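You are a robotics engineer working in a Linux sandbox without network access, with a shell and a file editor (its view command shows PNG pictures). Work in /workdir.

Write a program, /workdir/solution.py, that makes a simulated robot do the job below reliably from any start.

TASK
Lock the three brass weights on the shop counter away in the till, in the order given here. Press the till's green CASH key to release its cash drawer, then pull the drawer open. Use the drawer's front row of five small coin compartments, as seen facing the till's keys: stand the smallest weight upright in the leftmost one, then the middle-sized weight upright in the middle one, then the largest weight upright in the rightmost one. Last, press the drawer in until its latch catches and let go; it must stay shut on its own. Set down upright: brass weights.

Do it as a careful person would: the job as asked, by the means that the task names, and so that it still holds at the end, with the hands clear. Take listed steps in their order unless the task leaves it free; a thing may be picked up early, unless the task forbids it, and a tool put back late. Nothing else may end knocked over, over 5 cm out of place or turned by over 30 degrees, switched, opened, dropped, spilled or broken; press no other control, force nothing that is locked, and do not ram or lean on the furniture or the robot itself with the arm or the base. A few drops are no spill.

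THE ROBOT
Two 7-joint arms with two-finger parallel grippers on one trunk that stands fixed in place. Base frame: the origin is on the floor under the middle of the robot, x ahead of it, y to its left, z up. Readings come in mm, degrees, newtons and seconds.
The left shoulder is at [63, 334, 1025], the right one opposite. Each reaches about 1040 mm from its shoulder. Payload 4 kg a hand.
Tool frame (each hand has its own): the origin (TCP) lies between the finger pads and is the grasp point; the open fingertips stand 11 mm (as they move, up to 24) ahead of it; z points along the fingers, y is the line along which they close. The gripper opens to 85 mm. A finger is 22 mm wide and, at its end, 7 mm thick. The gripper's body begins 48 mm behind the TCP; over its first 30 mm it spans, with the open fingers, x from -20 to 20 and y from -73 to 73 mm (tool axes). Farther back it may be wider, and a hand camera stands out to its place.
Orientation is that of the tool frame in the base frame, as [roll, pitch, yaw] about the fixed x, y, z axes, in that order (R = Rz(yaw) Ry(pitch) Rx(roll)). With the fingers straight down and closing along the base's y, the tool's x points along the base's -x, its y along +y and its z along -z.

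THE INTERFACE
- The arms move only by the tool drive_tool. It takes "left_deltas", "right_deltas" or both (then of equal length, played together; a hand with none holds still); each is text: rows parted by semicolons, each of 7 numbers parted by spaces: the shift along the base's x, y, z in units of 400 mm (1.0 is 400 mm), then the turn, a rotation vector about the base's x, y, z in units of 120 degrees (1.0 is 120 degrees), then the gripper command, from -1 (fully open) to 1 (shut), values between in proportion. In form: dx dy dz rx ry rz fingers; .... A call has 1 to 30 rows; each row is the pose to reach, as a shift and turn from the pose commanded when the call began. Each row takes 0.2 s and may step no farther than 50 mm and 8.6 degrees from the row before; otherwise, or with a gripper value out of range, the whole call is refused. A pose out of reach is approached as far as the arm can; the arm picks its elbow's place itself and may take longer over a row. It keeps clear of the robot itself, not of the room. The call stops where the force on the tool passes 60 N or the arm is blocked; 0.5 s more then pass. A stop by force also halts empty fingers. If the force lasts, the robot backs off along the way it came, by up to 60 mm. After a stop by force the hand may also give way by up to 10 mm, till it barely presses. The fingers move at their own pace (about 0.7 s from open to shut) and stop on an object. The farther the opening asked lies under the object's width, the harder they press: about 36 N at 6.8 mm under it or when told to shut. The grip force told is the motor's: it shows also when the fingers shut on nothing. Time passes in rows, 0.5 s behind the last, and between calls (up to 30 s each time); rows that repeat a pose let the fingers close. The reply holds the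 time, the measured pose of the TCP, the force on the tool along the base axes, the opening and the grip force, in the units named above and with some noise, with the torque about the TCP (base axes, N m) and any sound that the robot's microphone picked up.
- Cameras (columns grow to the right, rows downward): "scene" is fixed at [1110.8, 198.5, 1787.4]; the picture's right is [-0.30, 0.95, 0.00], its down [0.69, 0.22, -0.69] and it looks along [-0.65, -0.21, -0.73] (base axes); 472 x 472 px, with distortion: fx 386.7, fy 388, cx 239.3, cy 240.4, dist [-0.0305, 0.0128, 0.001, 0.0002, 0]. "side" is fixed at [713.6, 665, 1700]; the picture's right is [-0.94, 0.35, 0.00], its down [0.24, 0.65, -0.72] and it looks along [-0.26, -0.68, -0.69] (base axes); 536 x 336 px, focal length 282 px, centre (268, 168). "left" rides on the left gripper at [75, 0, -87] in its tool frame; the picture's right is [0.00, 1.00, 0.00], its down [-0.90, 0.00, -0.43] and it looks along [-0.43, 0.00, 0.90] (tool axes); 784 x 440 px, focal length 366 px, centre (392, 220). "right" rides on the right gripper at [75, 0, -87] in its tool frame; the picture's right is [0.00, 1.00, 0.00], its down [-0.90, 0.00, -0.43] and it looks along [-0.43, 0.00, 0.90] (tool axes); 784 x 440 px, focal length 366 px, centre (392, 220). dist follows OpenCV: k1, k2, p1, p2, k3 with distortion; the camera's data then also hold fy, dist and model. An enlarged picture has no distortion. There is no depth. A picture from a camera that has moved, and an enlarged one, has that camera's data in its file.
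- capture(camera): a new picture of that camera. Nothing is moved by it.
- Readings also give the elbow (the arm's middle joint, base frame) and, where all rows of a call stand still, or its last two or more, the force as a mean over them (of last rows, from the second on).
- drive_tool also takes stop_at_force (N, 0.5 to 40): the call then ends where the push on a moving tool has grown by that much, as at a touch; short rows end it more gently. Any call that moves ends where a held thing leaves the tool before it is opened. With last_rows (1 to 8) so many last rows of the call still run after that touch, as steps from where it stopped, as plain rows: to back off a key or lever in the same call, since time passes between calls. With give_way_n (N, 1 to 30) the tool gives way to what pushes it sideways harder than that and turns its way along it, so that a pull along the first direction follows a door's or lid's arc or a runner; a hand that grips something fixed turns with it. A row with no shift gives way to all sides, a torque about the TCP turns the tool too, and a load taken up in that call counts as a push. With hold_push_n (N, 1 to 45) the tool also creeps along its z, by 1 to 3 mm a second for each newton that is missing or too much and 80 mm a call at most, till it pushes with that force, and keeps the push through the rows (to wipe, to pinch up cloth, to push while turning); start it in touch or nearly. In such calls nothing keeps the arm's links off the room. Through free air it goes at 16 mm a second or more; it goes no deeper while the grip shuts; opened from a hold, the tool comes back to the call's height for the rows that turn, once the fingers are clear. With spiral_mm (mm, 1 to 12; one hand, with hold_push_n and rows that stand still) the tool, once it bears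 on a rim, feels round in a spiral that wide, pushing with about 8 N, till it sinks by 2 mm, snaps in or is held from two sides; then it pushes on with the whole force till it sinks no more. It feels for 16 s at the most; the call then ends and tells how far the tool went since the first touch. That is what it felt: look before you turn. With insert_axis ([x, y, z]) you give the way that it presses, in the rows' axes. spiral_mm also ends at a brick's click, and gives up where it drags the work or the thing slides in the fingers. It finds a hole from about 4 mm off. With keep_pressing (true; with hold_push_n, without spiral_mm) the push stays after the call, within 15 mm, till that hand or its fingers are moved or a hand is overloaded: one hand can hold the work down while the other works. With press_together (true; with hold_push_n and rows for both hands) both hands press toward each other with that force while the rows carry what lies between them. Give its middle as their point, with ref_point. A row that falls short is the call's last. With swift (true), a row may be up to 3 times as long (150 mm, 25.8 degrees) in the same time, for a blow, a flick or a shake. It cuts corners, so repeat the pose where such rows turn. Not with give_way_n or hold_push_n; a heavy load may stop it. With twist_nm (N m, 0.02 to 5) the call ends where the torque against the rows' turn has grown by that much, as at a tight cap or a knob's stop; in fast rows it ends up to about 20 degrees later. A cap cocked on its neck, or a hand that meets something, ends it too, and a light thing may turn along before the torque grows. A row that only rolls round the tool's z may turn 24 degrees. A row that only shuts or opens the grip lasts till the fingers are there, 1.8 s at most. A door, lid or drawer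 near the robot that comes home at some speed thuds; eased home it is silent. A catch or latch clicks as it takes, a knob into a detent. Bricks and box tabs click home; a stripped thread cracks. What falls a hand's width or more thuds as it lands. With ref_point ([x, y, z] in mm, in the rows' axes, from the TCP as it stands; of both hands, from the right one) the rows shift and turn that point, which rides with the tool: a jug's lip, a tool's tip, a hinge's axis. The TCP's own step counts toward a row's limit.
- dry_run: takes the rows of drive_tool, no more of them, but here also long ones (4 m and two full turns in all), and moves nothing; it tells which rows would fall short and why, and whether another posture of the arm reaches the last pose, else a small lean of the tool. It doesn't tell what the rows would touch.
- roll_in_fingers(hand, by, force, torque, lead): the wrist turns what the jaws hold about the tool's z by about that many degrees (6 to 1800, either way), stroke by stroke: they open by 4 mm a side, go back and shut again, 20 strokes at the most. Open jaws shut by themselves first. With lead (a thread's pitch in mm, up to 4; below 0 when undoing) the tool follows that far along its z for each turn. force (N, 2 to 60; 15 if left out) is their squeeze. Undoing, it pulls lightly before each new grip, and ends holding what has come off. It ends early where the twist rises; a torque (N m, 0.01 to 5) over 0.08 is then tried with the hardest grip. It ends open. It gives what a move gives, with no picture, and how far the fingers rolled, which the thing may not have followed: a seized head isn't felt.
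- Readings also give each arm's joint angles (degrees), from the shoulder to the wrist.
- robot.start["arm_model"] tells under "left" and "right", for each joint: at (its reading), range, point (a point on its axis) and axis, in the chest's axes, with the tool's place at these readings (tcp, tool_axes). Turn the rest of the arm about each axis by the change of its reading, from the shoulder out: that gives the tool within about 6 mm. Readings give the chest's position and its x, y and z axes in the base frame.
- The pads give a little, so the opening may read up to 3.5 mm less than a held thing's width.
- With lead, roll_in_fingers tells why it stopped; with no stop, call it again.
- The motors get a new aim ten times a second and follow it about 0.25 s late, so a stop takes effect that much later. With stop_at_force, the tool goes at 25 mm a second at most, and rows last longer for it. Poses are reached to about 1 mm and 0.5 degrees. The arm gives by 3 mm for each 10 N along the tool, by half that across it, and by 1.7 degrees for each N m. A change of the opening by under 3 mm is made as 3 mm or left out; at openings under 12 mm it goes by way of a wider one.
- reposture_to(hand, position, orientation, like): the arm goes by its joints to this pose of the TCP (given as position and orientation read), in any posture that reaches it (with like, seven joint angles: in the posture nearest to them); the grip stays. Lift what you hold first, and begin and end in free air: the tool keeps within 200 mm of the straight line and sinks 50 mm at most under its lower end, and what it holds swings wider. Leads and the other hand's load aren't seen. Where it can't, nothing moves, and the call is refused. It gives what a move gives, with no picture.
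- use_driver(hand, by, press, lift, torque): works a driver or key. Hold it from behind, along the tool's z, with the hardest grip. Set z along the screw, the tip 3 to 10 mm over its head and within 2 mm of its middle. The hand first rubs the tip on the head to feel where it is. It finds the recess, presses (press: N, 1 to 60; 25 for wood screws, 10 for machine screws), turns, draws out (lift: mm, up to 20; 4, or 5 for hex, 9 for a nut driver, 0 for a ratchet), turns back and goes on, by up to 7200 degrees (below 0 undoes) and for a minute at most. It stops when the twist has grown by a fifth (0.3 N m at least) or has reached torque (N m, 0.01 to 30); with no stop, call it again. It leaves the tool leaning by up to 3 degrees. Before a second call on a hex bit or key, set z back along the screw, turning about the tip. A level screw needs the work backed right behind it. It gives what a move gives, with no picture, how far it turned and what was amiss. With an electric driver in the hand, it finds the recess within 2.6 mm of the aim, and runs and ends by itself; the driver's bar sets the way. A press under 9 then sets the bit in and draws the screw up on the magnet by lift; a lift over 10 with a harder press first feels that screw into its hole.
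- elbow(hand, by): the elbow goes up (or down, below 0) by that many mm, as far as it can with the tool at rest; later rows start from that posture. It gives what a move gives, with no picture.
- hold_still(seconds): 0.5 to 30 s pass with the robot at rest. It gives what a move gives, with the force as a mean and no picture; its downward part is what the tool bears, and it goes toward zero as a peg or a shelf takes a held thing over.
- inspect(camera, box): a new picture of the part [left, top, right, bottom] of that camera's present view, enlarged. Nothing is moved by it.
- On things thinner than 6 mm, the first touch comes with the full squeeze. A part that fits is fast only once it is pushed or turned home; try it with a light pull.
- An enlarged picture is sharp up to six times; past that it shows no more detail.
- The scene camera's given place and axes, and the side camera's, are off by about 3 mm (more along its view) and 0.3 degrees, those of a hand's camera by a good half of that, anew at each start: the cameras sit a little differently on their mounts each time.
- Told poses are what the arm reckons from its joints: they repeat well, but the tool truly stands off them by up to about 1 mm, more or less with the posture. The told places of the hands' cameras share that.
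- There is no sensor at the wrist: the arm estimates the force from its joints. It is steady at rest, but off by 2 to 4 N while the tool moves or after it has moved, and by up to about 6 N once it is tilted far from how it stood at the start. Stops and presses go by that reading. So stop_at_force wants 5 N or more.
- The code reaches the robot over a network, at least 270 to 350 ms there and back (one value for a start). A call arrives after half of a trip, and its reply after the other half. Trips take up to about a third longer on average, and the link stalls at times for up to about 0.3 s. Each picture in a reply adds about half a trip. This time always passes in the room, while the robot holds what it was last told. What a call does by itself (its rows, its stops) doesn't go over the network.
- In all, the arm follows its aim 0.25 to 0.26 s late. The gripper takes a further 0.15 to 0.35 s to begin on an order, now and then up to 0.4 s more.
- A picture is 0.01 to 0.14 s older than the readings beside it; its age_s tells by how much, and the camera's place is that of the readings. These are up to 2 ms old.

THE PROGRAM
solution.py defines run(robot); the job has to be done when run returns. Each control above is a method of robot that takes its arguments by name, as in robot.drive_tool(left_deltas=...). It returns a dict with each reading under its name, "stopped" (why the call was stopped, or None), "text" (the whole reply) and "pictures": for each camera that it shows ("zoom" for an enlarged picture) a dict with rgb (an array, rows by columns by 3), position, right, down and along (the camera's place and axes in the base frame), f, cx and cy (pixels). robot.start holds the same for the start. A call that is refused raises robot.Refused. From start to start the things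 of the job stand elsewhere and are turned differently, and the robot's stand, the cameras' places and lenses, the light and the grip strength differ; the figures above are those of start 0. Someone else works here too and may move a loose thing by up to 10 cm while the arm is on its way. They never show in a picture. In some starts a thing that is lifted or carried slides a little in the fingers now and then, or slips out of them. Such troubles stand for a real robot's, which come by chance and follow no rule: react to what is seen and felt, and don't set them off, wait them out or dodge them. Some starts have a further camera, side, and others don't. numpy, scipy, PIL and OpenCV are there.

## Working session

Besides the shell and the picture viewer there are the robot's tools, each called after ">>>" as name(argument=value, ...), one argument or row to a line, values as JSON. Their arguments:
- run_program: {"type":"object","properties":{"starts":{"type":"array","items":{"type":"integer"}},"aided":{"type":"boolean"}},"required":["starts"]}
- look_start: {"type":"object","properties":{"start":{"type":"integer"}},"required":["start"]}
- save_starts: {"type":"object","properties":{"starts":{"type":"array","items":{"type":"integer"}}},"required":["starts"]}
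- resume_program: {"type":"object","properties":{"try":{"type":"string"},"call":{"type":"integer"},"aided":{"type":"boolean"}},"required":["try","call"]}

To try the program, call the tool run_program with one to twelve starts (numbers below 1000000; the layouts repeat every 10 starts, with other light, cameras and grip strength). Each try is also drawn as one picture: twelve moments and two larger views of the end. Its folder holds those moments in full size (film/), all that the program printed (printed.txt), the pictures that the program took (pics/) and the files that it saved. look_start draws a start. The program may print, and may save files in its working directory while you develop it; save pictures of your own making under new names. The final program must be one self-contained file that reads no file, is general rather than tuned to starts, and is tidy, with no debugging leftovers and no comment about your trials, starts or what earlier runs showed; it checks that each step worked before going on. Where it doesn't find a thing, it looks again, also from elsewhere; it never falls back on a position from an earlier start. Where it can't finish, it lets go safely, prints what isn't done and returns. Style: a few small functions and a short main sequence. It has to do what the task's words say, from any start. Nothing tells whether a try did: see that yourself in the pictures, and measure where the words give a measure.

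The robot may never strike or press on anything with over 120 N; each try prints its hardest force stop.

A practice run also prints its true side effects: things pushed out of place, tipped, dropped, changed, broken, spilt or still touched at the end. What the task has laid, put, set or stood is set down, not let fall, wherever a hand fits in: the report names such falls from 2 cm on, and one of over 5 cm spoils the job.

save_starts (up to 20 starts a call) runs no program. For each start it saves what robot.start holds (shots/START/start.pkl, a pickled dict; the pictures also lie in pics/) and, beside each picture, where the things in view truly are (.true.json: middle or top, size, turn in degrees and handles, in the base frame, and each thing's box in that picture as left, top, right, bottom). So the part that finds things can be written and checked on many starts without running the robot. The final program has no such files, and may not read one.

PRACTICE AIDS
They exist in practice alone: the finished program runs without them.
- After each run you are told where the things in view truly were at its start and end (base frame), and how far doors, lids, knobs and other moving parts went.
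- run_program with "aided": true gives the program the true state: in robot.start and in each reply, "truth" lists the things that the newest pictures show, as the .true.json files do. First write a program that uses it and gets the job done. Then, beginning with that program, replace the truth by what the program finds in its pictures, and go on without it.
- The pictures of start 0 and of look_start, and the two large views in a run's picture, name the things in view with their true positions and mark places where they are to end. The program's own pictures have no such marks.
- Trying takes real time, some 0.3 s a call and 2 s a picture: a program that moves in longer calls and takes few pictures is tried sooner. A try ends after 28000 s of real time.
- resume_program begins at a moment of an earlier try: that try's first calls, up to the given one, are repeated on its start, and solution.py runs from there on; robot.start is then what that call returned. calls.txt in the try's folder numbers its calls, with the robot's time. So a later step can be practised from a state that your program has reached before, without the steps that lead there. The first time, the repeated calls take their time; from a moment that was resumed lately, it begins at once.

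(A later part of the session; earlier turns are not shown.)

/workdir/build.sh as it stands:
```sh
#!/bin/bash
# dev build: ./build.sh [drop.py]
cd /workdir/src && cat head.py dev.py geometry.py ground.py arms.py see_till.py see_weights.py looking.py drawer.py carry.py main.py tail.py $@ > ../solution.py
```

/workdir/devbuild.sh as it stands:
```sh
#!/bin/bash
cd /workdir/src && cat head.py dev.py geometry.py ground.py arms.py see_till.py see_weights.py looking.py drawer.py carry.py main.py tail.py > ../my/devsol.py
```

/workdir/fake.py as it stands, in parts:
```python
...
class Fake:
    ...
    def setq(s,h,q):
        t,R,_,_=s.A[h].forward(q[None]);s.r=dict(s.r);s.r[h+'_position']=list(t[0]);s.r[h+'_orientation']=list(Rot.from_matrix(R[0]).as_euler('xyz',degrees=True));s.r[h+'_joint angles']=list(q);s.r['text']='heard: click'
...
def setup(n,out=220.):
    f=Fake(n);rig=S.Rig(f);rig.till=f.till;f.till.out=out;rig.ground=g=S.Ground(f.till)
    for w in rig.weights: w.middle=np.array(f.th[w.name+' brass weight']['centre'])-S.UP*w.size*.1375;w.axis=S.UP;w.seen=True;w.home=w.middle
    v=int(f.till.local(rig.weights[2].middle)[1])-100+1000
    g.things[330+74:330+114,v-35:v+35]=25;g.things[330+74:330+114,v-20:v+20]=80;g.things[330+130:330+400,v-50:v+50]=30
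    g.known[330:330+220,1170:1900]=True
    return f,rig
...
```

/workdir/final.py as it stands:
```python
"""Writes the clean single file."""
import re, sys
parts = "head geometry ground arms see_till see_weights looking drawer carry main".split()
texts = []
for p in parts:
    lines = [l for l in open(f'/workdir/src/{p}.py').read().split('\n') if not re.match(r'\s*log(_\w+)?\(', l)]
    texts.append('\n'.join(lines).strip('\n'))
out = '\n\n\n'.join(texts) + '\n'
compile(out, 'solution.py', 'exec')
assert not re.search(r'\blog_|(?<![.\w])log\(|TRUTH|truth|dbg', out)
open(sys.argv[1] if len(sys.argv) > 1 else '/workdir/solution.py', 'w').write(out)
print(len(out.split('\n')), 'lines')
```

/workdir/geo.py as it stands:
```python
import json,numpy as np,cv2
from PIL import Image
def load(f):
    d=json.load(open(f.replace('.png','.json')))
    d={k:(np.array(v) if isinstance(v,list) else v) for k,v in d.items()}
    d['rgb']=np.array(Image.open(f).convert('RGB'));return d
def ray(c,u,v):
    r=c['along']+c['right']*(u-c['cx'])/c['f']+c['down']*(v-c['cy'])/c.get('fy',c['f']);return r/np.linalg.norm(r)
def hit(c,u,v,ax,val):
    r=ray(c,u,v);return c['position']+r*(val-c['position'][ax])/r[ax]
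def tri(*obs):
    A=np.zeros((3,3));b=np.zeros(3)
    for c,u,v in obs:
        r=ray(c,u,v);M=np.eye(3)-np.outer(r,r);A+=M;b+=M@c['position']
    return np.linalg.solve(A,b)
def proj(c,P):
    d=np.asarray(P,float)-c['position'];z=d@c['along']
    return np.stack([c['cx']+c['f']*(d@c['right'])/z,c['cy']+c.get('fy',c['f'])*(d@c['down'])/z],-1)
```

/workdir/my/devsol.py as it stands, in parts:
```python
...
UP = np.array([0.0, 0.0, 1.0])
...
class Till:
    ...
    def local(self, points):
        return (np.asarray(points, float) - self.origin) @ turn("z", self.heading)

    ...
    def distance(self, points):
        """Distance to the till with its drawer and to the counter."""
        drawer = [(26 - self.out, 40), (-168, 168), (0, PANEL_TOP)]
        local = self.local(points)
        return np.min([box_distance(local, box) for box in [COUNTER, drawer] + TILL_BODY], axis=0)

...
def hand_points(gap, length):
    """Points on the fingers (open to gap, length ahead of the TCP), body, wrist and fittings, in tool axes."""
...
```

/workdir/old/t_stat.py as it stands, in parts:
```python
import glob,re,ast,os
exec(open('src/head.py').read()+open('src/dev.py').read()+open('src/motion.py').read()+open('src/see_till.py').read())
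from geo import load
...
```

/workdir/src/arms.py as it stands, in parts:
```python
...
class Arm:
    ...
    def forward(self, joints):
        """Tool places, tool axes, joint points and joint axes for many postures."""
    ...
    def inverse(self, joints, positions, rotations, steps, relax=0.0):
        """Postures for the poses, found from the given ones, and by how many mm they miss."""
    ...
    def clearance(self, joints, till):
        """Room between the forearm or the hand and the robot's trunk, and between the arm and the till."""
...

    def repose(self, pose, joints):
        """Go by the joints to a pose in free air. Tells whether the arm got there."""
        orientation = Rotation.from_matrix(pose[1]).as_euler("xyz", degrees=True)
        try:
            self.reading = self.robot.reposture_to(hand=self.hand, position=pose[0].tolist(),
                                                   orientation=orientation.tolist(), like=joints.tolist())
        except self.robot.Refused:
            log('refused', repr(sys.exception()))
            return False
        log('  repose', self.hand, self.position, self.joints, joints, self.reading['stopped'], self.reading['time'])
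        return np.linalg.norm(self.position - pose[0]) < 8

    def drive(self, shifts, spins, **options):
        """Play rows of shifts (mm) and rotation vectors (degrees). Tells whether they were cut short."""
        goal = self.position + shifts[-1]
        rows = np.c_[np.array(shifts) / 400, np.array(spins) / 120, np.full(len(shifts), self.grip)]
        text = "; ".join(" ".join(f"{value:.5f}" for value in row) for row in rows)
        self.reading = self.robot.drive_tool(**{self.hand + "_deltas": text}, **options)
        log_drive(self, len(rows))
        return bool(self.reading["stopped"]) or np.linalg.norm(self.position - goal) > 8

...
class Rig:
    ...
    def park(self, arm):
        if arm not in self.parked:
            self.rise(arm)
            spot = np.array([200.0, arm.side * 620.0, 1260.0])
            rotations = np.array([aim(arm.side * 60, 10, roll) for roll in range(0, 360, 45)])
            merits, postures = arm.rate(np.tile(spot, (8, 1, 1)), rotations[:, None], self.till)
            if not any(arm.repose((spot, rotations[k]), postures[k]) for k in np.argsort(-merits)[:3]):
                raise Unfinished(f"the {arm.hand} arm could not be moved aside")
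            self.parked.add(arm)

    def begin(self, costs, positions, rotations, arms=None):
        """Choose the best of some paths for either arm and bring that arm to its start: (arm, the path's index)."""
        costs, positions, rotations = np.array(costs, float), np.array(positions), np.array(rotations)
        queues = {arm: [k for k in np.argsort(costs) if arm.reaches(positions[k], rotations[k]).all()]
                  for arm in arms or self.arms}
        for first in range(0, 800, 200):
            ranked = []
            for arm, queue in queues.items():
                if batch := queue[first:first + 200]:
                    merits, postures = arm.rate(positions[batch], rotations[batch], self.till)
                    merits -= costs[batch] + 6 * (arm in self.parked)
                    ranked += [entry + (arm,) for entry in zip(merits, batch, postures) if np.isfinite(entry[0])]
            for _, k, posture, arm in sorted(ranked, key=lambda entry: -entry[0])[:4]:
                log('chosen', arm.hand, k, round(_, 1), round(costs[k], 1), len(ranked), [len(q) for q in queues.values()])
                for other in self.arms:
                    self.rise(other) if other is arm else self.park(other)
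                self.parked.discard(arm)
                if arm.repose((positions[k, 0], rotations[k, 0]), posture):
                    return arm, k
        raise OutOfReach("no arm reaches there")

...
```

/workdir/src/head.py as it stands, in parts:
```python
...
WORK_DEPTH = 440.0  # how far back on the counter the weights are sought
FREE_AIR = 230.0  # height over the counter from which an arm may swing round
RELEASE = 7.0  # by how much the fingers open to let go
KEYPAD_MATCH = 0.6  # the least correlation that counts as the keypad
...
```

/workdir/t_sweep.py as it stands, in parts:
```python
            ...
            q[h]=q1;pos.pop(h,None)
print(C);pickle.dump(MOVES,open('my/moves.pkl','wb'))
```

```bash
cd /workdir && awk '{print}' my/sweep.txt | cut -c1-160 | head -70; cat fake.py; cat lib.py | head -60
```

```text
019_start33 38.0 left [  4.  10. 329.] [-346.  839.  379.] j6 85 102 dev 272 sink 0 till 163 line 198 own 84
019_start33 54.1 right [ 95. -22. 291.] [ 95. -64. 291.] j6 67 -57 dev 271 sink 0 till 106 line 132 own 128
019_start33 73.4 right [115. -72. 297.] [  84. -123.  263.] j6 -92 78 dev 393 sink 0 till 79 line 110 own 192
019_start33 93.9 right [  84. -123.  262.] [-52.   2. 229.] j6 77 -92 dev 337 sink 9 till 30 line 109 own 41
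019_start33 126.3 right [-106.  -14.  230.] [-98.  -0. 229.] j6 -96 87 dev 346 sink 24 till 37 line 143 own 28
019_start33 175.2 right [ 11. 282. 230.] [-347. -400.  380.] j6 75 102 dev 205 sink 0 till 99 line 143 own 68
019_start33 548.5 left [-192. -118.  230.] [-346.  840.  380.] j6 66 102 dev 348 sink 0 till 114 line 144 own 86
019_start40 38.8 left [ 93.  -3. 285.] [-346.  790.  380.] j6 66 102 dev 260 sink 0 till 97 line 127 own 108
019_start40 84.7 right [  84. -121.  264.] [-41.  11. 230.] j6 78 97 dev 88 sink 62 till 20 line 111 own 55
019_start40 119.7 left [-346.  790.  380.] [-98.   7. 230.] j6 102 88 dev 242 sink 0 till 115 line 144 own 96
019_start40 424.6 left [-146.   -9.  231.] [-346.  790.  379.] j6 84 102 dev 250 sink 0 till 120 line 145 own 103
019_start41 44.6 left [ 67. -22. 268.] [-396.  840.  380.] j6 66 102 dev 297 sink 0 till 91 line 119 own 126
019_start41 84.2 right [  85. -121.  263.] [-51.  92. 230.] j6 82 91 dev 90 sink 61 till 23 line 110 own 57
019_start41 112.3 right [-105.   77.  230.] [-97.  -0. 231.] j6 93 90 dev 72 sink 57 till 51 line 144 own 26
019_start41 184.1 right [  0. 268. 231.] [-396. -400.  380.] j6 77 103 dev 195 sink 0 till 106 line 143 own 102
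019_start41 225.7 left [-190.  132.  230.] [-396.  840.  380.] j6 63 102 dev 214 sink 0 till 130 line 144 own 44
019_start41 421.6 left [-194.  -10.  229.] [-396.  841.  380.] j6 71 102 dev 289 sink 0 till 129 line 143 own 45
019_start42 38.9 left [ 98.  -4. 280.] [-297.  790.  380.] j6 63 102 dev 257 sink 0 till 91 line 121 own 66
019_start42 84.4 right [  84. -120.  262.] [-41. 101. 228.] j6 74 106 dev 79 sink 57 till 10 line 109 own 64
019_start42 118.5 left [-297.  790.  380.] [-98. 125. 229.] j6 102 94 dev 193 sink 0 till 120 line 143 own 54
019_start42 369.5 left [-185.    5.  230.] [-297.  790.  379.] j6 82 102 dev 265 sink 0 till 129 line 144 own 18
019_start42 489.9 left [-140.   -8.  229.] [-296.  790.  379.] j6 80 102 dev 250 sink 0 till 111 line 143 own 78
019_start43 38.2 left [  7.   7. 325.] [-346.  840.  381.] j6 85 103 dev 274 sink 0 till 159 line 194 own 86
019_start43 53.1 right [ 99. -24. 288.] [ 98. -66. 288.] j6 65 -57 dev 267 sink 0 till 103 line 128 own 121
019_start43 75.0 right [118. -75. 294.] [  85. -121.  263.] j6 -92 77 dev 391 sink 0 till 79 line 110 own 192
019_start43 95.3 right [  85. -121.  263.] [-52.   3. 229.] j6 77 -92 dev 337 sink 9 till 30 line 109 own 39
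019_start43 129.5 right [-106.  -13.  230.] [-98.   0. 230.] j6 -95 87 dev 347 sink 25 till 37 line 144 own 26
019_start43 178.6 right [ 10. 284. 231.] [-347. -400.  380.] j6 75 103 dev 207 sink 0 till 100 line 144 own 67
019_start43 427.4 left [-192. -118.  230.] [-346.  840.  380.] j6 61 103 dev 338 sink 0 till 127 line 144 own 67
019_start44 48.5 right [-843. -410.  380.] [ 71. -28. 267.] j6 102 52 dev 354 sink 0 till 95 line 117 own 86
019_start44 59.3 right [ 71. -28. 267.] [ 71. -69. 269.] j6 52 -48 dev 204 sink 0 till 95 line 117 own 86
019_start44 83.6 right [ 71. -69. 266.] [-843. -410.  381.] j6 -48 102 dev 567 sink 0 till 93 line 116 own 111
019_start44 111.7 right [-843. -410.  381.] [-64. -80. 228.] j6 102 -17 dev 401 sink 114 till 42 line 142 own 133
019_start44 140.7 right [-114.  -70.  230.] [-843. -410.  379.] j6 -24 103 dev 397 sink 125 till 30 line 144 own 136
019_start44 652.5 left [-184.    9.  229.] [-269.  -41.  230.] j6 88 88 dev 105 sink 0 till 128 line 143 own -9
019_start45 36.8 left [ 87.  -3. 284.] [-346.  790.  380.] j6 66 102 dev 259 sink 0 till 98 line 128 own 103
019_start45 81.2 right [  82. -122.  262.] [-43.  11. 231.] j6 77 97 dev 88 sink 63 till 21 line 109 own 52
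019_start45 116.1 left [-346.  790.  380.] [-101.    7.  232.] j6 102 88 dev 242 sink 0 till 118 line 146 own 96
019_start45 439.9 left [-149.   -8.  233.] [-347.  790.  380.] j6 85 103 dev 251 sink 0 till 123 line 147 own 90
019_start46 37.2 left [ 50.  68. 328.] [-396.  890.  380.] j6 52 102 dev 273 sink 0 till 144 line 182 own 84
019_start46 53.5 right [ 95. -30. 290.] [ 96. -74. 290.] j6 64 -64 dev 275 sink 0 till 108 line 131 own 162
019_start46 75.5 right [ 86. -80. 283.] [  86. -122.  263.] j6 -73 83 dev 369 sink 0 till 93 line 109 own 228
019_start46 93.6 right [  85. -123.  262.] [-39.  10. 228.] j6 82 88 dev 91 sink 64 till 26 line 108 own 74
019_start46 120.9 right [-96.  -9. 229.] [-96.  -1. 229.] j6 90 88 dev 93 sink 59 till 48 line 143 own 46
019_start46 171.1 right [ 14. 357. 229.] [-396. -350.  380.] j6 82 102 dev 220 sink 0 till 116 line 176 own 123
019_start46 310.6 left [-189.  127.  229.] [-397.  890.  381.] j6 87 103 dev 235 sink 0 till 131 line 143 own 69
019_start46 482.7 left [-185. -118.  228.] [-397.  890.  380.] j6 54 102 dev 372 sink 0 till 114 line 142 own 103
019_start47 41.4 left [ 95.  -9. 281.] [-296.  790.  380.] j6 63 102 dev 259 sink 0 till 93 line 123 own 68
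019_start47 66.1 right [105. -73. 293.] [ 79. -30. 278.] j6 84 -78 dev 373 sink 0 till 76 line 125 own 118
019_start47 79.9 right [ 79. -30. 278.] [  83. -122.  263.] j6 -78 74 dev 353 sink 0 till 85 line 110 own 118
019_start47 102.4 right [  83. -122.  264.] [-41. 100. 229.] j6 75 -104 dev 372 sink 0 till 53 line 111 own 60
019_start47 137.9 right [-99.  82. 231.] [-296. -450.  380.] j6 -106 103 dev 517 sink 2 till 1 line 145 own 33
019_start47 142.1 left [-296.  790.  380.] [-99. 124. 230.] j6 102 94 dev 192 sink 0 till 121 line 144 own 53
019_start47 458.2 left [-145.   -8.  230.] [-297.  790.  380.] j6 80 102 dev 254 sink 0 till 112 line 144 own 74
019_start48 43.5 right [-893. -360.  380.] [ 60. -53. 258.] j6 102 26 dev 345 sink 0 till 98 line 113 own 130
019_start48 67.1 right [ -0. -82. 321.] [-894. -359.  380.] j6 71 102 dev 267 sink 0 till 160 line 191 own 137
019_start48 92.1 left [  85. -102.  263.] [-71. -46. 231.] j6 85 -86 dev 358 sink 0 till 76 line 109 own 50
019_start48 126.2 left [-119.  -46.  231.] [-99.  -1. 232.] j6 -91 91 dev 336 sink 14 till 76 line 145 own 40
019_start48 450.5 left [-191. -118.  232.] [-273.  -88.  231.] j6 66 92 dev 202 sink 0 till 130 line 146 own -34
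019_start49 13.2 left [-122.  606.  249.] [ 80. -22. 272.] j6 103 52 dev 194 sink 0 till 97 line 120 own -25
019_start49 36.9 left [ 80. -18. 273.] [-296.  891.  380.] j6 70 102 dev 309 sink 0 till 90 line 120 own 98
019_start49 54.8 right [108. -22. 291.] [107. -65. 291.] j6 62 -58 dev 262 sink 0 till 94 line 128 own 139
019_start49 75.6 right [127. -74. 297.] [  84. -120.  264.] j6 -91 74 dev 384 sink 0 till 67 line 111 own 182
019_start49 96.0 right [  82. -121.  264.] [-40.  10. 232.] j6 74 -95 dev 347 sink 4 till 38 line 111 own 51
019_start49 129.7 right [-98.  -8. 233.] [-98.  63. 231.] j6 -98 86 dev 342 sink 13 till 45 line 145 own 46
019_start49 271.0 left [-191.  129.  231.] [-296.  890.  380.] j6 79 102 dev 254 sink 0 till 132 line 145 own 32
019_start49 447.7 left [-192. -117.  230.] [-296.  891.  380.] j6 65 102 dev 367 sink 0 till 124 line 144 own 60
024_start60 36.3 left [ 95.  -8. 272.] [-347.  790.  379.] j6 65 102 dev 263 sink 0 till 85 line 114 own 111
024_start60 55.5 right [ 95. -31. 280.] [ 96. -74. 281.] j6 69 -53 dev 265 sink 0 till 100 line 121 own 119
024_start60 77.7 right [117. -83. 287.] [  84. -123.  261.] j6 -87 77 dev 380 sink 0 till 75 line 108 own 171
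"""kinematic stand-in for the robot, to check plans offline"""
import pickle,json,glob,sys,numpy as np,importlib.util,time
from scipy.spatial.transform import Rotation as Rot
spec=importlib.util.spec_from_file_location('sol','/workdir/my/devsol.py');S=importlib.util.module_from_spec(spec);spec.loader.exec_module(S)
np.set_printoptions(precision=1,suppress=True,linewidth=250)
class Fake:
    class Refused(Exception):pass
    def __init__(s,n):
        s.start=pickle.load(open(f'shots/{n}/start.pkl','rb'));s.th=th={}
        for f in glob.glob(f'shots/{n}/pics/*.true.json'):
            for t in json.load(open(f))['things']: th[t['name']]=t
        s.r=dict(s.start);s.r.update(stopped=None,text='');s.A={h:S.Arm(s,h) for h in('left','right')};s.width=0;s.worst=0
        d=th['till cash drawer'];s.till=S.Till(np.r_[d['handles'][0][:2],880],np.degrees(np.arctan2(-d['axis'][1],-d['axis'][0])))
    def setq(s,h,q):
        t,R,_,_=s.A[h].forward(q[None]);s.r=dict(s.r);s.r[h+'_position']=list(t[0]);s.r[h+'_orientation']=list(Rot.from_matrix(R[0]).as_euler('xyz',degrees=True));s.r[h+'_joint angles']=list(q);s.r['text']='heard: click'
    def reposture_to(s,hand,position,orientation,like): s.setq(hand,np.array(like));return s.r
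    def drive_tool(s,left_deltas=None,right_deltas=None,**k):
        h='left' if left_deltas else 'right';rows=np.array([r.split() for r in (left_deltas or right_deltas).split(';')],float)
        z=np.r_[np.zeros((1,7)),rows];d=np.diff(z,axis=0);Rz=Rot.from_rotvec(120*z[:,3:6],degrees=True)
        assert len(rows)<=30 and np.linalg.norm(d[:,:3],axis=1).max()*400<=50 and np.linalg.norm(d[:,3:6],axis=1).max()*120<=8.6,rows
        p=np.array(s.r[h+'_position']);R=S.turn('xyz',s.r[h+'_orientation']);q=np.array(s.r[h+'_joint angles'])[None]
        for r in rows:
            q,m=s.A[h].inverse(q,(p+400*r[:3])[None],(Rot.from_rotvec(120*r[3:6],degrees=True).as_matrix()@R)[None],8);s.worst=max(s.worst,m[0])
        s.setq(h,q[0]);s.r[h+'_finger_gap']=max(s.width,(1-rows[-1,6])*42.5);return s.r
def setup(n,out=220.):
    f=Fake(n);rig=S.Rig(f);rig.till=f.till;f.till.out=out;rig.ground=g=S.Ground(f.till)
    for w in rig.weights: w.middle=np.array(f.th[w.name+' brass weight']['centre'])-S.UP*w.size*.1375;w.axis=S.UP;w.seen=True;w.home=w.middle
    v=int(f.till.local(rig.weights[2].middle)[1])-100+1000
    g.things[330+74:330+114,v-35:v+35]=25;g.things[330+74:330+114,v-20:v+20]=80;g.things[330+130:330+400,v-50:v+50]=30
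    g.known[330:330+220,1170:1900]=True
    return f,rig
S.still_there=lambda *a:True
_lp=S.log_plan
def lp(rig,w,grasp,*a): rig.robot.width=grasp.width;_lp(rig,w,grasp,*a)
S.log_plan=lp
S.hand_view=lambda arm:None;S.glimpses=S.map_things=S.find_weights=S.log_look=lambda *a:None
S.log=lambda *a:(print(*a) if a[0] in SHOW else None)
SHOW=('chosen','PLAN','no plan','carry')
if __name__=='__main__':
    for n in sys.argv[1:]:
        print('==',n);t=time.time();f,rig=setup(int(n))
        for w in rig.weights:
            f.width=0;S.look(rig,w.middle);S.advance(rig,w);w.middle=S.slot_goals(rig,w)[0][1];w.seen=True;f.width=0;S.look(rig,w.middle)
            print('t',round(time.time()-t),'miss',round(f.worst,1))
import re,ast,glob,json,time,sys,importlib.util,numpy as np,cv2
from PIL import Image
from geo import load
spec=importlib.util.spec_from_file_location('sol','/workdir/my/devsol.py');S=importlib.util.module_from_spec(spec);spec.loader.exec_module(S)
sys.modules['sol']=S
S.log=lambda *a:None
np.set_printoptions(precision=1,suppress=True,linewidth=220)
class A: pass
def mkview(f,gap=85,mount=(0,0,0)):
    c=load(f);a=A();a.gap=gap;a.mount=np.array(mount);a.picture=lambda:c
    ea=np.c_[[0.9,0,0.43],[0,1,0],[-.43,0,.9]];ea=ea/np.linalg.norm(ea,axis=0)
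    a.rotation=np.c_[-c['down'],c['right'],c['along']]@ea.T;a.position=c['position']-a.rotation@[75,0,-87]
    return S.hand_view(a)
def looks(run):
    """yields (till, [pic lines], look line)"""
    pics=[];till=None
    for l in open(f'runs/{run}/log.txt'):
        if l.startswith('till '):
            m=re.match(r'till \[(.*?)\] (\S+)',l);till=(np.array(m[1].split(),float),float(m[2]))
        if l.startswith('PIC'):
            m=re.match(r'PIC (\S+) (\S+) (\[.*?\]) (.*)',l);pics.append((f'runs/{run}/pics/'+m[1],float(m[2]),ast.literal_eval(m[3]),ast.literal_eval(m[4])))
        if l.startswith('LOOK'):
            t=S.Till(*till);t.out=float(re.search(r'out (\S+)',l)[1]);yield t,pics[-2:],l
def W(): return [S.Weight(*e) for e in S.WEIGHTS]
def draw(v,ws):
    im=v.rgb.copy()
    for w in ws:
        if w.seen:
            P=w.points();k=(P-w.middle)@w.axis/w.size+.55
            for q in (P[k<.96],P[k>1.19]): cv2.polylines(im,[cv2.convexHull((v.project(q)*16).astype('i4'))],True,(0,255,255),1,cv2.LINE_8,4)
    return im.clip(0,255).astype('u1')
```

```bash
cd /workdir && cp -r src old/src_v4a && python - <<'EOF'
import re
p='src/arms.py';s=open(p).read()
old=s[s.index("    def repose(self, pose, joints):"):s.index("    def drive(self, shifts")]
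new='''    def keeps_off(self, joints, till):
        """Whether the direct way to a posture is clear of the till, and so straight that the arm takes no other."""
        tcp, tool, _, _ = self.forward(np.linspace(self.joints, joints, 25))
        stray = spatial.distance.cdist(tcp, np.linspace(tcp[0], tcp[-1], 50)).min(1).max()
        sink = tcp[[0, -1], 2].min() - tcp[:, 2].min()
        return stray < 170 and sink < 35 and till.distance(tcp[:, None] + hand_points(85, 24) @ tool.mT).min() > 20

    def lifted(self, joints, till):
        """The posture swung up at the shoulder till the hand is above the till, as far as the trunk allows."""
        postures = joints - np.outer(np.arange(0, 31, 3), np.eye(7)[1])
        heights, room = till.local(self.forward(postures)[0])[:, 2], self.clearance(postures, None)
        return postures[np.argmax(np.minimum(heights, HIGH_AIR) * (room >= min(room[0], 15)))]

    def swing(self, pose, joints, till):
        """Go to a pose in free air, by way of greater height unless the direct way is safe. Tells whether it got there."""
        if till and not self.keeps_off(joints, till):
            for posture in (self.joints, joints):
                high = self.lifted(posture, till)
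                if high[1] != posture[1]:
                    self.repose([part[0] for part in self.forward(high[None])[:2]], high)
        return self.repose(pose, joints)

'''+old.replace('"""Go by the joints to a pose in free air. Tells whether the arm got there."""','"""Go by the joints to a pose. Tells whether the arm got there."""')
s=s.replace(old,new)
s=s.replace("any(arm.repose((spot, rotations[k]), postures[k]) for k","any(arm.swing((spot, rotations[k]), postures[k], self.till) for k")
s=s.replace("if arm.repose((positions[k, 0], rotations[k, 0]), posture):","if arm.swing((positions[k, 0], rotations[k, 0]), posture, self.till):")
open(p,'w').write(s)
p='src/head.py';s=open(p).read()
s=s.replace('''FREE_AIR = 230.0  # height over the counter from which an arm may swing round
''','''FREE_AIR = 230.0  # height over the counter from which an arm may change its posture
HIGH_AIR = 370.0  # and from which it may swing wide in doing so
''')
open(p,'w').write(s)
EOF
./devbuild.sh; cat > t_swing.py <<'EOF'
from fake import *
import collections
M=pickle.load(open('my/moves.pkl','rb'));rigs={};C=collections.Counter();H=S.hand_points(85,24)
def rep(a,T,q0,q1):
    J=np.linspace(q0,q1,41);t,R,P,_=a.forward(J);pts=t[:,None]+H@R.mT
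    e=t[-1]-t[0];s=np.clip((t-t[0])@e/(e@e+1e-9),0,1);dev=np.linalg.norm(t-t[0]-s[:,None]*e,axis=1).max();sink=min(t[0,2],t[-1,2])-t[:,2].min()
    return dev,sink,T.distance(pts).min(),a.clearance(J,None).min()
for n,h,q0,q1 in M:
    if n not in rigs: rigs[n]=setup(n)
    f,rig=rigs[n];a=[x for x in rig.arms if x.hand==h][0];T=rig.till;f.setq(h,q0);a.reading=f.r
    C['all']+=1
    if a.keeps_off(q1,T): continue
    C['wild']+=1
    l0,l1=a.lifted(q0,T),a.lifted(q1,T);P=T.local(a.forward(np.array([l0,l1]))[0])
    legs=[rep(a,T,*x) for x in ((q0,l0),(l0,l1),(l1,q1))];d=rep(a,T,q0,q1)
    bad=P[:,2].min()<365 or min(l[2] for l in legs)<40 or min(l[3] for l in legs)<10 or legs[0][1]>20 or legs[2][1]>20
    if bad: C['bad']+=1;print(n,h,P.round(0).tolist(),'q2',round(l0[1]),round(l1[1]),'was',np.round(d),'legs',np.round(legs).tolist())
print(C)
EOF
export OMP_NUM_THREADS=1 OPENBLAS_NUM_THREADS=1; python t_swing.py
```

```text
3 right [[-149.0, -82.0, 362.0], [-165.0, -17.0, 386.0]] q2 -6 -12 was [346.  24.  24.  28.] legs [[10.0, 0.0, 75.0, 28.0], [327.0, 0.0, 212.0, 41.0], [9.0, 0.0, 119.0, 130.0]]
0 right [[46.0, -123.0, 380.0], [-76.0, -58.0, 381.0]] q2 11 11 was [88. 62.  7. 55.] legs [[3.0, 0.0, 84.0, 152.0], [70.0, 67.0, 155.0, 25.0], [10.0, 0.0, 75.0, 10.0]]
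1 right [[-132.0, 18.0, 364.0], [-157.0, -13.0, 387.0]] q2 10 -2 was [72. 57. 39. 26.] legs [[8.0, 0.0, 75.0, 3.0], [82.0, 51.0, 189.0, 23.0], [8.0, 0.0, 121.0, 135.0]]
2 right [[36.0, -123.0, 393.0], [-46.0, 84.0, 284.0]] q2 1 36 was [79. 57. -1. 64.] legs [[5.0, 0.0, 83.0, 148.0], [85.0, 31.0, 80.0, 18.0], [1.0, 0.0, 73.0, 19.0]]
3 right [[-148.0, -82.0, 360.0], [-165.0, -17.0, 387.0]] q2 -6 -12 was [347.  25.  24.  26.] legs [[10.0, 0.0, 75.0, 26.0], [327.0, 0.0, 211.0, 41.0], [9.0, 0.0, 120.0, 128.0]]
4 right [[-151.0, -2.0, 349.0], [-843.0, -410.0, 379.0]] q2 18 -3 was [397. 125.  24. 136.] legs [[9.0, 0.0, 74.0, 145.0], [377.0, 67.0, 170.0, 136.0], [0.0, 0.0, 701.0, 136.0]]
5 right [[46.0, -125.0, 378.0], [-77.0, -58.0, 381.0]] q2 11 11 was [88. 63.  8. 52.] legs [[3.0, 0.0, 83.0, 153.0], [70.0, 65.0, 155.0, 26.0], [10.0, 0.0, 76.0, 9.0]]
7 right [[35.0, -129.0, 394.0], [-46.0, 83.0, 283.0]] q2 1 36 was [372.   0.  44.  60.] legs [[5.0, 0.0, 84.0, 147.0], [375.0, 0.0, 112.0, 13.0], [1.0, 0.0, 73.0, 17.0]]
7 right [[-99.0, 77.0, 246.0], [-296.0, -450.0, 380.0]] q2 37 -3 was [517.   2.  -7.  33.] legs [[0.0, 0.0, 75.0, 22.0], [512.0, 1.0, 3.0, 19.0], [0.0, 0.0, 366.0, 131.0]]
8 left [[-191.0, -118.0, 232.0], [-269.0, -37.0, 380.0]] q2 -52 8 was [202.   0. 122. -34.] legs [[0.0, 0.0, 122.0, 21.0], [115.0, 0.0, 122.0, -43.0], [6.0, 0.0, 139.0, 50.0]]
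9 left [[-122.0, 606.0, 249.0], [66.0, 4.0, 395.0]] q2 -36 34 was [194.   0.  86. -25.] legs [[0.0, 0.0, 274.0, 284.0], [160.0, 0.0, 210.0, -17.0], [2.0, 0.0, 86.0, 37.0]]
9 right [[-143.0, -70.0, 342.0], [-174.0, 46.0, 384.0]] q2 -12 -20 was [342.  13.  33.  46.] legs [[9.0, 0.0, 85.0, 44.0], [327.0, 0.0, 202.0, 34.0], [10.0, 0.0, 121.0, 97.0]]
9 left [[-201.0, -95.0, 348.0], [-296.0, 891.0, 380.0]] q2 33 -5 was [367.   0. 112.  60.] legs [[2.0, 0.0, 119.0, 16.0], [354.0, 0.0, 194.0, 16.0], [0.0, 0.0, 472.0, 144.0]]
0 right [[48.0, -128.0, 377.0], [-74.0, -60.0, 377.0]] q2 11 11 was [88. 62. 12. 53.] legs [[3.0, 0.0, 83.0, 150.0], [71.0, 68.0, 163.0, 26.0], [10.0, 0.0, 73.0, 9.0]]
0 left [[-224.0, -55.0, 228.0], [-346.0, 790.0, 381.0]] q2 31 -3 was [297.   0. 111.  15.] legs [[0.0, 0.0, 111.0, 15.0], [297.0, 0.0, 111.0, 15.0], [0.0, 0.0, 507.0, 131.0]]
2 right [[36.0, -123.0, 393.0], [-47.0, 84.0, 285.0]] q2 1 36 was [79. 57. -1. 64.] legs [[5.0, 0.0, 83.0, 148.0], [85.0, 31.0, 81.0, 18.0], [1.0, 0.0, 74.0, 20.0]]
3 right [[47.0, -120.0, 378.0], [-75.0, -13.0, 377.0]] q2 11 11 was [90. 65.  4. 50.] legs [[3.0, 0.0, 83.0, 161.0], [71.0, 68.0, 150.0, 28.0], [10.0, 0.0, 75.0, 8.0]]
4 right [[-154.0, 2.0, 351.0], [-844.0, -410.0, 380.0]] q2 17 -3 was [394. 108.  36. 131.] legs [[9.0, 0.0, 77.0, 139.0], [377.0, 59.0, 176.0, 131.0], [0.0, 0.0, 702.0, 131.0]]
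5 right [[47.0, -124.0, 380.0], [-75.0, -59.0, 380.0]] q2 11 11 was [87. 61. 13. 53.] legs [[3.0, 0.0, 86.0, 151.0], [69.0, 67.0, 166.0, 26.0], [10.0, 0.0, 76.0, 9.0]]
7 right [[37.0, -129.0, 393.0], [-45.0, 84.0, 284.0]] q2 1 36 was [77. 54.  4. 64.] legs [[5.0, 0.0, 83.0, 145.0], [83.0, 30.0, 83.0, 17.0], [1.0, 0.0, 73.0, 20.0]]
9 left [[-122.0, 606.0, 249.0], [94.0, 27.0, 408.0]] q2 -36 37 was [183.   0.  78.  12.] legs [[0.0, 0.0, 274.0, 284.0], [148.0, 0.0, 185.0, 23.0], [3.0, 0.0, 78.0, 109.0]]
9 right [[-142.0, -71.0, 340.0], [-173.0, 42.0, 382.0]] q2 -12 -21 was [342.  13.  32.  47.] legs [[9.0, 0.0, 84.0, 45.0], [327.0, 0.0, 200.0, 37.0], [10.0, 0.0, 119.0, 101.0]]
9 left [[-191.0, 124.0, 229.0], [-296.0, 890.0, 380.0]] q2 32 -3 was [258.   0. 119.  24.] legs [[0.0, 0.0, 119.0, 24.0], [258.0, 0.0, 119.0, 24.0], [0.0, 0.0, 472.0, 130.0]]
9 left [[-201.0, -98.0, 347.0], [-296.0, 890.0, 380.0]] q2 34 -5 was [368.   0. 112.  61.] legs [[2.0, 0.0, 118.0, 17.0], [355.0, 0.0, 194.0, 17.0], [0.0, 0.0, 472.0, 145.0]]
Counter({'all': 687, 'wild': 135, 'bad': 24})
```

```bash
cd /workdir && python - <<'EOF'
p='src/arms.py';s=open(p).read()
old=s[s.index("    def lifted(self, joints, till):"):s.index("    def swing(self, pose")]
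new='''    def lifted(self, joints, till):
        """A like posture with the hand above the till: swung up at the shoulder or, near the trunk, raised straight."""
        tcp, tool, _, _ = self.forward(joints[None])
        swung = joints + np.outer(sorted(range(-30, 31, 3), key=abs), np.eye(7)[1])
        raised = self.inverse(np.tile(joints, (8, 1)), tcp + np.outer(range(20, 161, 20), UP), tool, 15)[0]
        postures = np.r_[swung, raised]
        heights, room = till.local(self.forward(postures)[0])[:, 2], self.clearance(postures, None)
        return postures[np.argmax(np.minimum(heights, HIGH_AIR) * (room >= min(room[0], 20)))]

'''
s=s.replace(old,new)
s=s.replace("if high[1] != posture[1]:","if (high != posture).any():")
open(p,'w').write(s)
EOF
./devbuild.sh; export OMP_NUM_THREADS=1 OPENBLAS_NUM_THREADS=1; python t_swing.py
```

```text
0 right [[46.0, -123.0, 380.0], [-76.0, -58.0, 381.0]] q2 11 11 was [88. 62.  7. 55.] legs [[3.0, 0.0, 84.0, 152.0], [70.0, 67.0, 155.0, 25.0], [10.0, 0.0, 75.0, 10.0]]
1 right [[-132.0, 18.0, 364.0], [-157.0, -13.0, 387.0]] q2 10 -2 was [72. 57. 39. 26.] legs [[8.0, 0.0, 75.0, 3.0], [82.0, 51.0, 189.0, 23.0], [8.0, 0.0, 121.0, 135.0]]
5 right [[46.0, -125.0, 378.0], [-77.0, -58.0, 381.0]] q2 11 11 was [88. 63.  8. 52.] legs [[3.0, 0.0, 83.0, 153.0], [70.0, 65.0, 155.0, 26.0], [10.0, 0.0, 76.0, 9.0]]
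7 right [[-99.0, 82.0, 270.0], [-296.0, -450.0, 380.0]] q2 37 -3 was [517.   2.  -7.  33.] legs [[1.0, 0.0, 75.0, 21.0], [515.0, 0.0, 14.0, 18.0], [0.0, 0.0, 366.0, 131.0]]
8 left [[-191.0, -118.0, 352.0], [-269.0, -37.0, 380.0]] q2 -44 8 was [202.   0. 122. -34.] legs [[7.0, 0.0, 122.0, 21.0], [114.0, 0.0, 242.0, -49.0], [6.0, 0.0, 139.0, 50.0]]
9 left [[-105.0, 597.0, 390.0], [66.0, 4.0, 395.0]] q2 -22 34 was [194.   0.  86. -25.] legs [[8.0, 0.0, 274.0, 243.0], [135.0, 0.0, 210.0, -24.0], [2.0, 0.0, 86.0, 37.0]]
9 left [[-192.0, -117.0, 310.0], [-296.0, 891.0, 380.0]] q2 50 -5 was [367.   0. 112.  60.] legs [[7.0, 0.0, 119.0, 60.0], [367.0, 0.0, 181.0, 73.0], [0.0, 0.0, 472.0, 144.0]]
0 right [[48.0, -128.0, 377.0], [-74.0, -60.0, 377.0]] q2 11 11 was [88. 62. 12. 53.] legs [[3.0, 0.0, 83.0, 150.0], [71.0, 68.0, 163.0, 26.0], [10.0, 0.0, 73.0, 9.0]]
0 left [[-224.0, -55.0, 348.0], [-346.0, 790.0, 381.0]] q2 40 -3 was [297.   0. 111.  15.] legs [[11.0, 0.0, 111.0, 15.0], [300.0, 0.0, 224.0, 38.0], [0.0, 0.0, 507.0, 131.0]]
3 right [[47.0, -120.0, 378.0], [-75.0, -13.0, 377.0]] q2 11 11 was [90. 65.  4. 50.] legs [[3.0, 0.0, 83.0, 161.0], [71.0, 68.0, 150.0, 28.0], [10.0, 0.0, 75.0, 8.0]]
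5 right [[47.0, -124.0, 380.0], [-75.0, -59.0, 380.0]] q2 11 11 was [87. 61. 13. 53.] legs [[3.0, 0.0, 86.0, 151.0], [69.0, 67.0, 166.0, 26.0], [10.0, 0.0, 76.0, 9.0]]
9 left [[-105.0, 597.0, 390.0], [94.0, 27.0, 408.0]] q2 -22 37 was [183.   0.  78.  12.] legs [[8.0, 0.0, 274.0, 243.0], [135.0, 0.0, 185.0, 10.0], [3.0, 0.0, 78.0, 109.0]]
9 left [[-173.0, 89.0, 334.0], [-296.0, 890.0, 380.0]] q2 41 -3 was [258.   0. 119.  24.] legs [[8.0, 0.0, 119.0, 24.0], [279.0, 0.0, 207.0, 67.0], [0.0, 0.0, 472.0, 130.0]]
9 left [[-193.0, -119.0, 310.0], [-296.0, 890.0, 380.0]] q2 51 -5 was [368.   0. 112.  61.] legs [[8.0, 0.0, 118.0, 62.0], [368.0, 0.0, 182.0, 74.0], [0.0, 0.0, 472.0, 145.0]]
Counter({'all': 687, 'wild': 135, 'bad': 14})
```

```bash
cd /workdir && cp -r src old/src_v4b && python final.py my/clean_v4.py && ./build.sh && cat src/dev.py src/tail.py && awk 'length>124' my/clean_v4.py
```

```text
1599 lines
import os, sys, time
def log_note(patch, *a): patch.dbg = a
TRUTH = {}
def log(*a):
    np.set_printoptions(precision=1, suppress=True, linewidth=250)
    with open('log.txt', 'a') as f: print(*a, file=f)
def log_drive(arm, n):
    r = arm.reading
    log('  drive', arm.hand, n, arm.position, 'gap', arm.gap, r[arm.hand + '_finger_force'], 'F', r[arm.hand + '_contact_force'], r['time'],
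        [l[:110] for l in r['text'].split('\n') if l.strip() and not l.startswith(('left_', 'right_', 'chest', 'time')) and 'joints allow' not in l])
def log_picture(r, arm):
    for t in r.get('truth', []): TRUTH[t['name']] = t
    names = sorted(f for f in os.listdir('pics') if f.endswith('png')) if os.path.isdir('pics') else []
    log('PIC', names[-1] if names else None, arm.gap, arm.mount.round(2).tolist(),
        [(t['name'][:6], t['centre'], t.get('tilt'), t.get('yaw'), t.get('now')) for t in r.get('truth', []) if 'brass' in t['name'] or 'cash drawer' in t['name']])
    return r
def log_look(rig, spot):
    out = []
    d = TRUTH.get('till cash drawer')
    if d and not TRUTH.get('_e'):
        TRUTH['_e'] = 1; log('TILLERR', -rig.till.local(np.r_[(np.array(d['handles'][0]) - np.array(d['axis']) * d['now'])[:2], 880]))
    for w in rig.weights:
        t = TRUTH.get(w.name + ' brass weight')
        if w.seen:
            out.append(f"{w.name} at {rig.till.local(w.middle)} lean {np.degrees(np.arccos(w.axis[2])):.0f}" + (f" ERR {w.middle + w.axis * w.size * .1375 - t['centre']} true {t['tilt']}" if t else ''))
    log('LOOK', rig.till.local(spot), 'out', round(rig.till.out, 1), TRUTH.get('till cash drawer', {}).get('now'), *out)
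    cv2.imwrite(f"map_{len([f for f in os.listdir('.') if f.startswith('map_')]):02d}.png", np.clip(np.maximum(rig.ground.things, rig.ground.fixed) * 2 + 20 + 20 * rig.ground.known, 0, 255).astype('u1')[-200::-2, :600:-2])
def log_plan(rig, w, grasp, gap, pick, put):
    R = turn('z', rig.till.heading).T
    d = lambda p: (rig.till.local(p[0]), 'tilt', round(np.degrees(np.arccos(min(1, -p[1][2, 2])))), 'x', R @ p[1][:, 0], 'z', R @ p[1][:, 2])
    log('PLAN', w.name, 'cost', round(grasp.cost, 1), 'w', round(grasp.width), 'gap', round(gap), 'pick', *d(pick), 'put', *d(put))



# dev only
Arm.picture = lambda self: log_picture(self.robot.capture(camera=self.hand), self)["pictures"][self.hand]
        same_pose = same_pose + (np.linalg.norm(positions - position, axis=1) < 10) * (angle_between(rotations, rotation) < 10)
```

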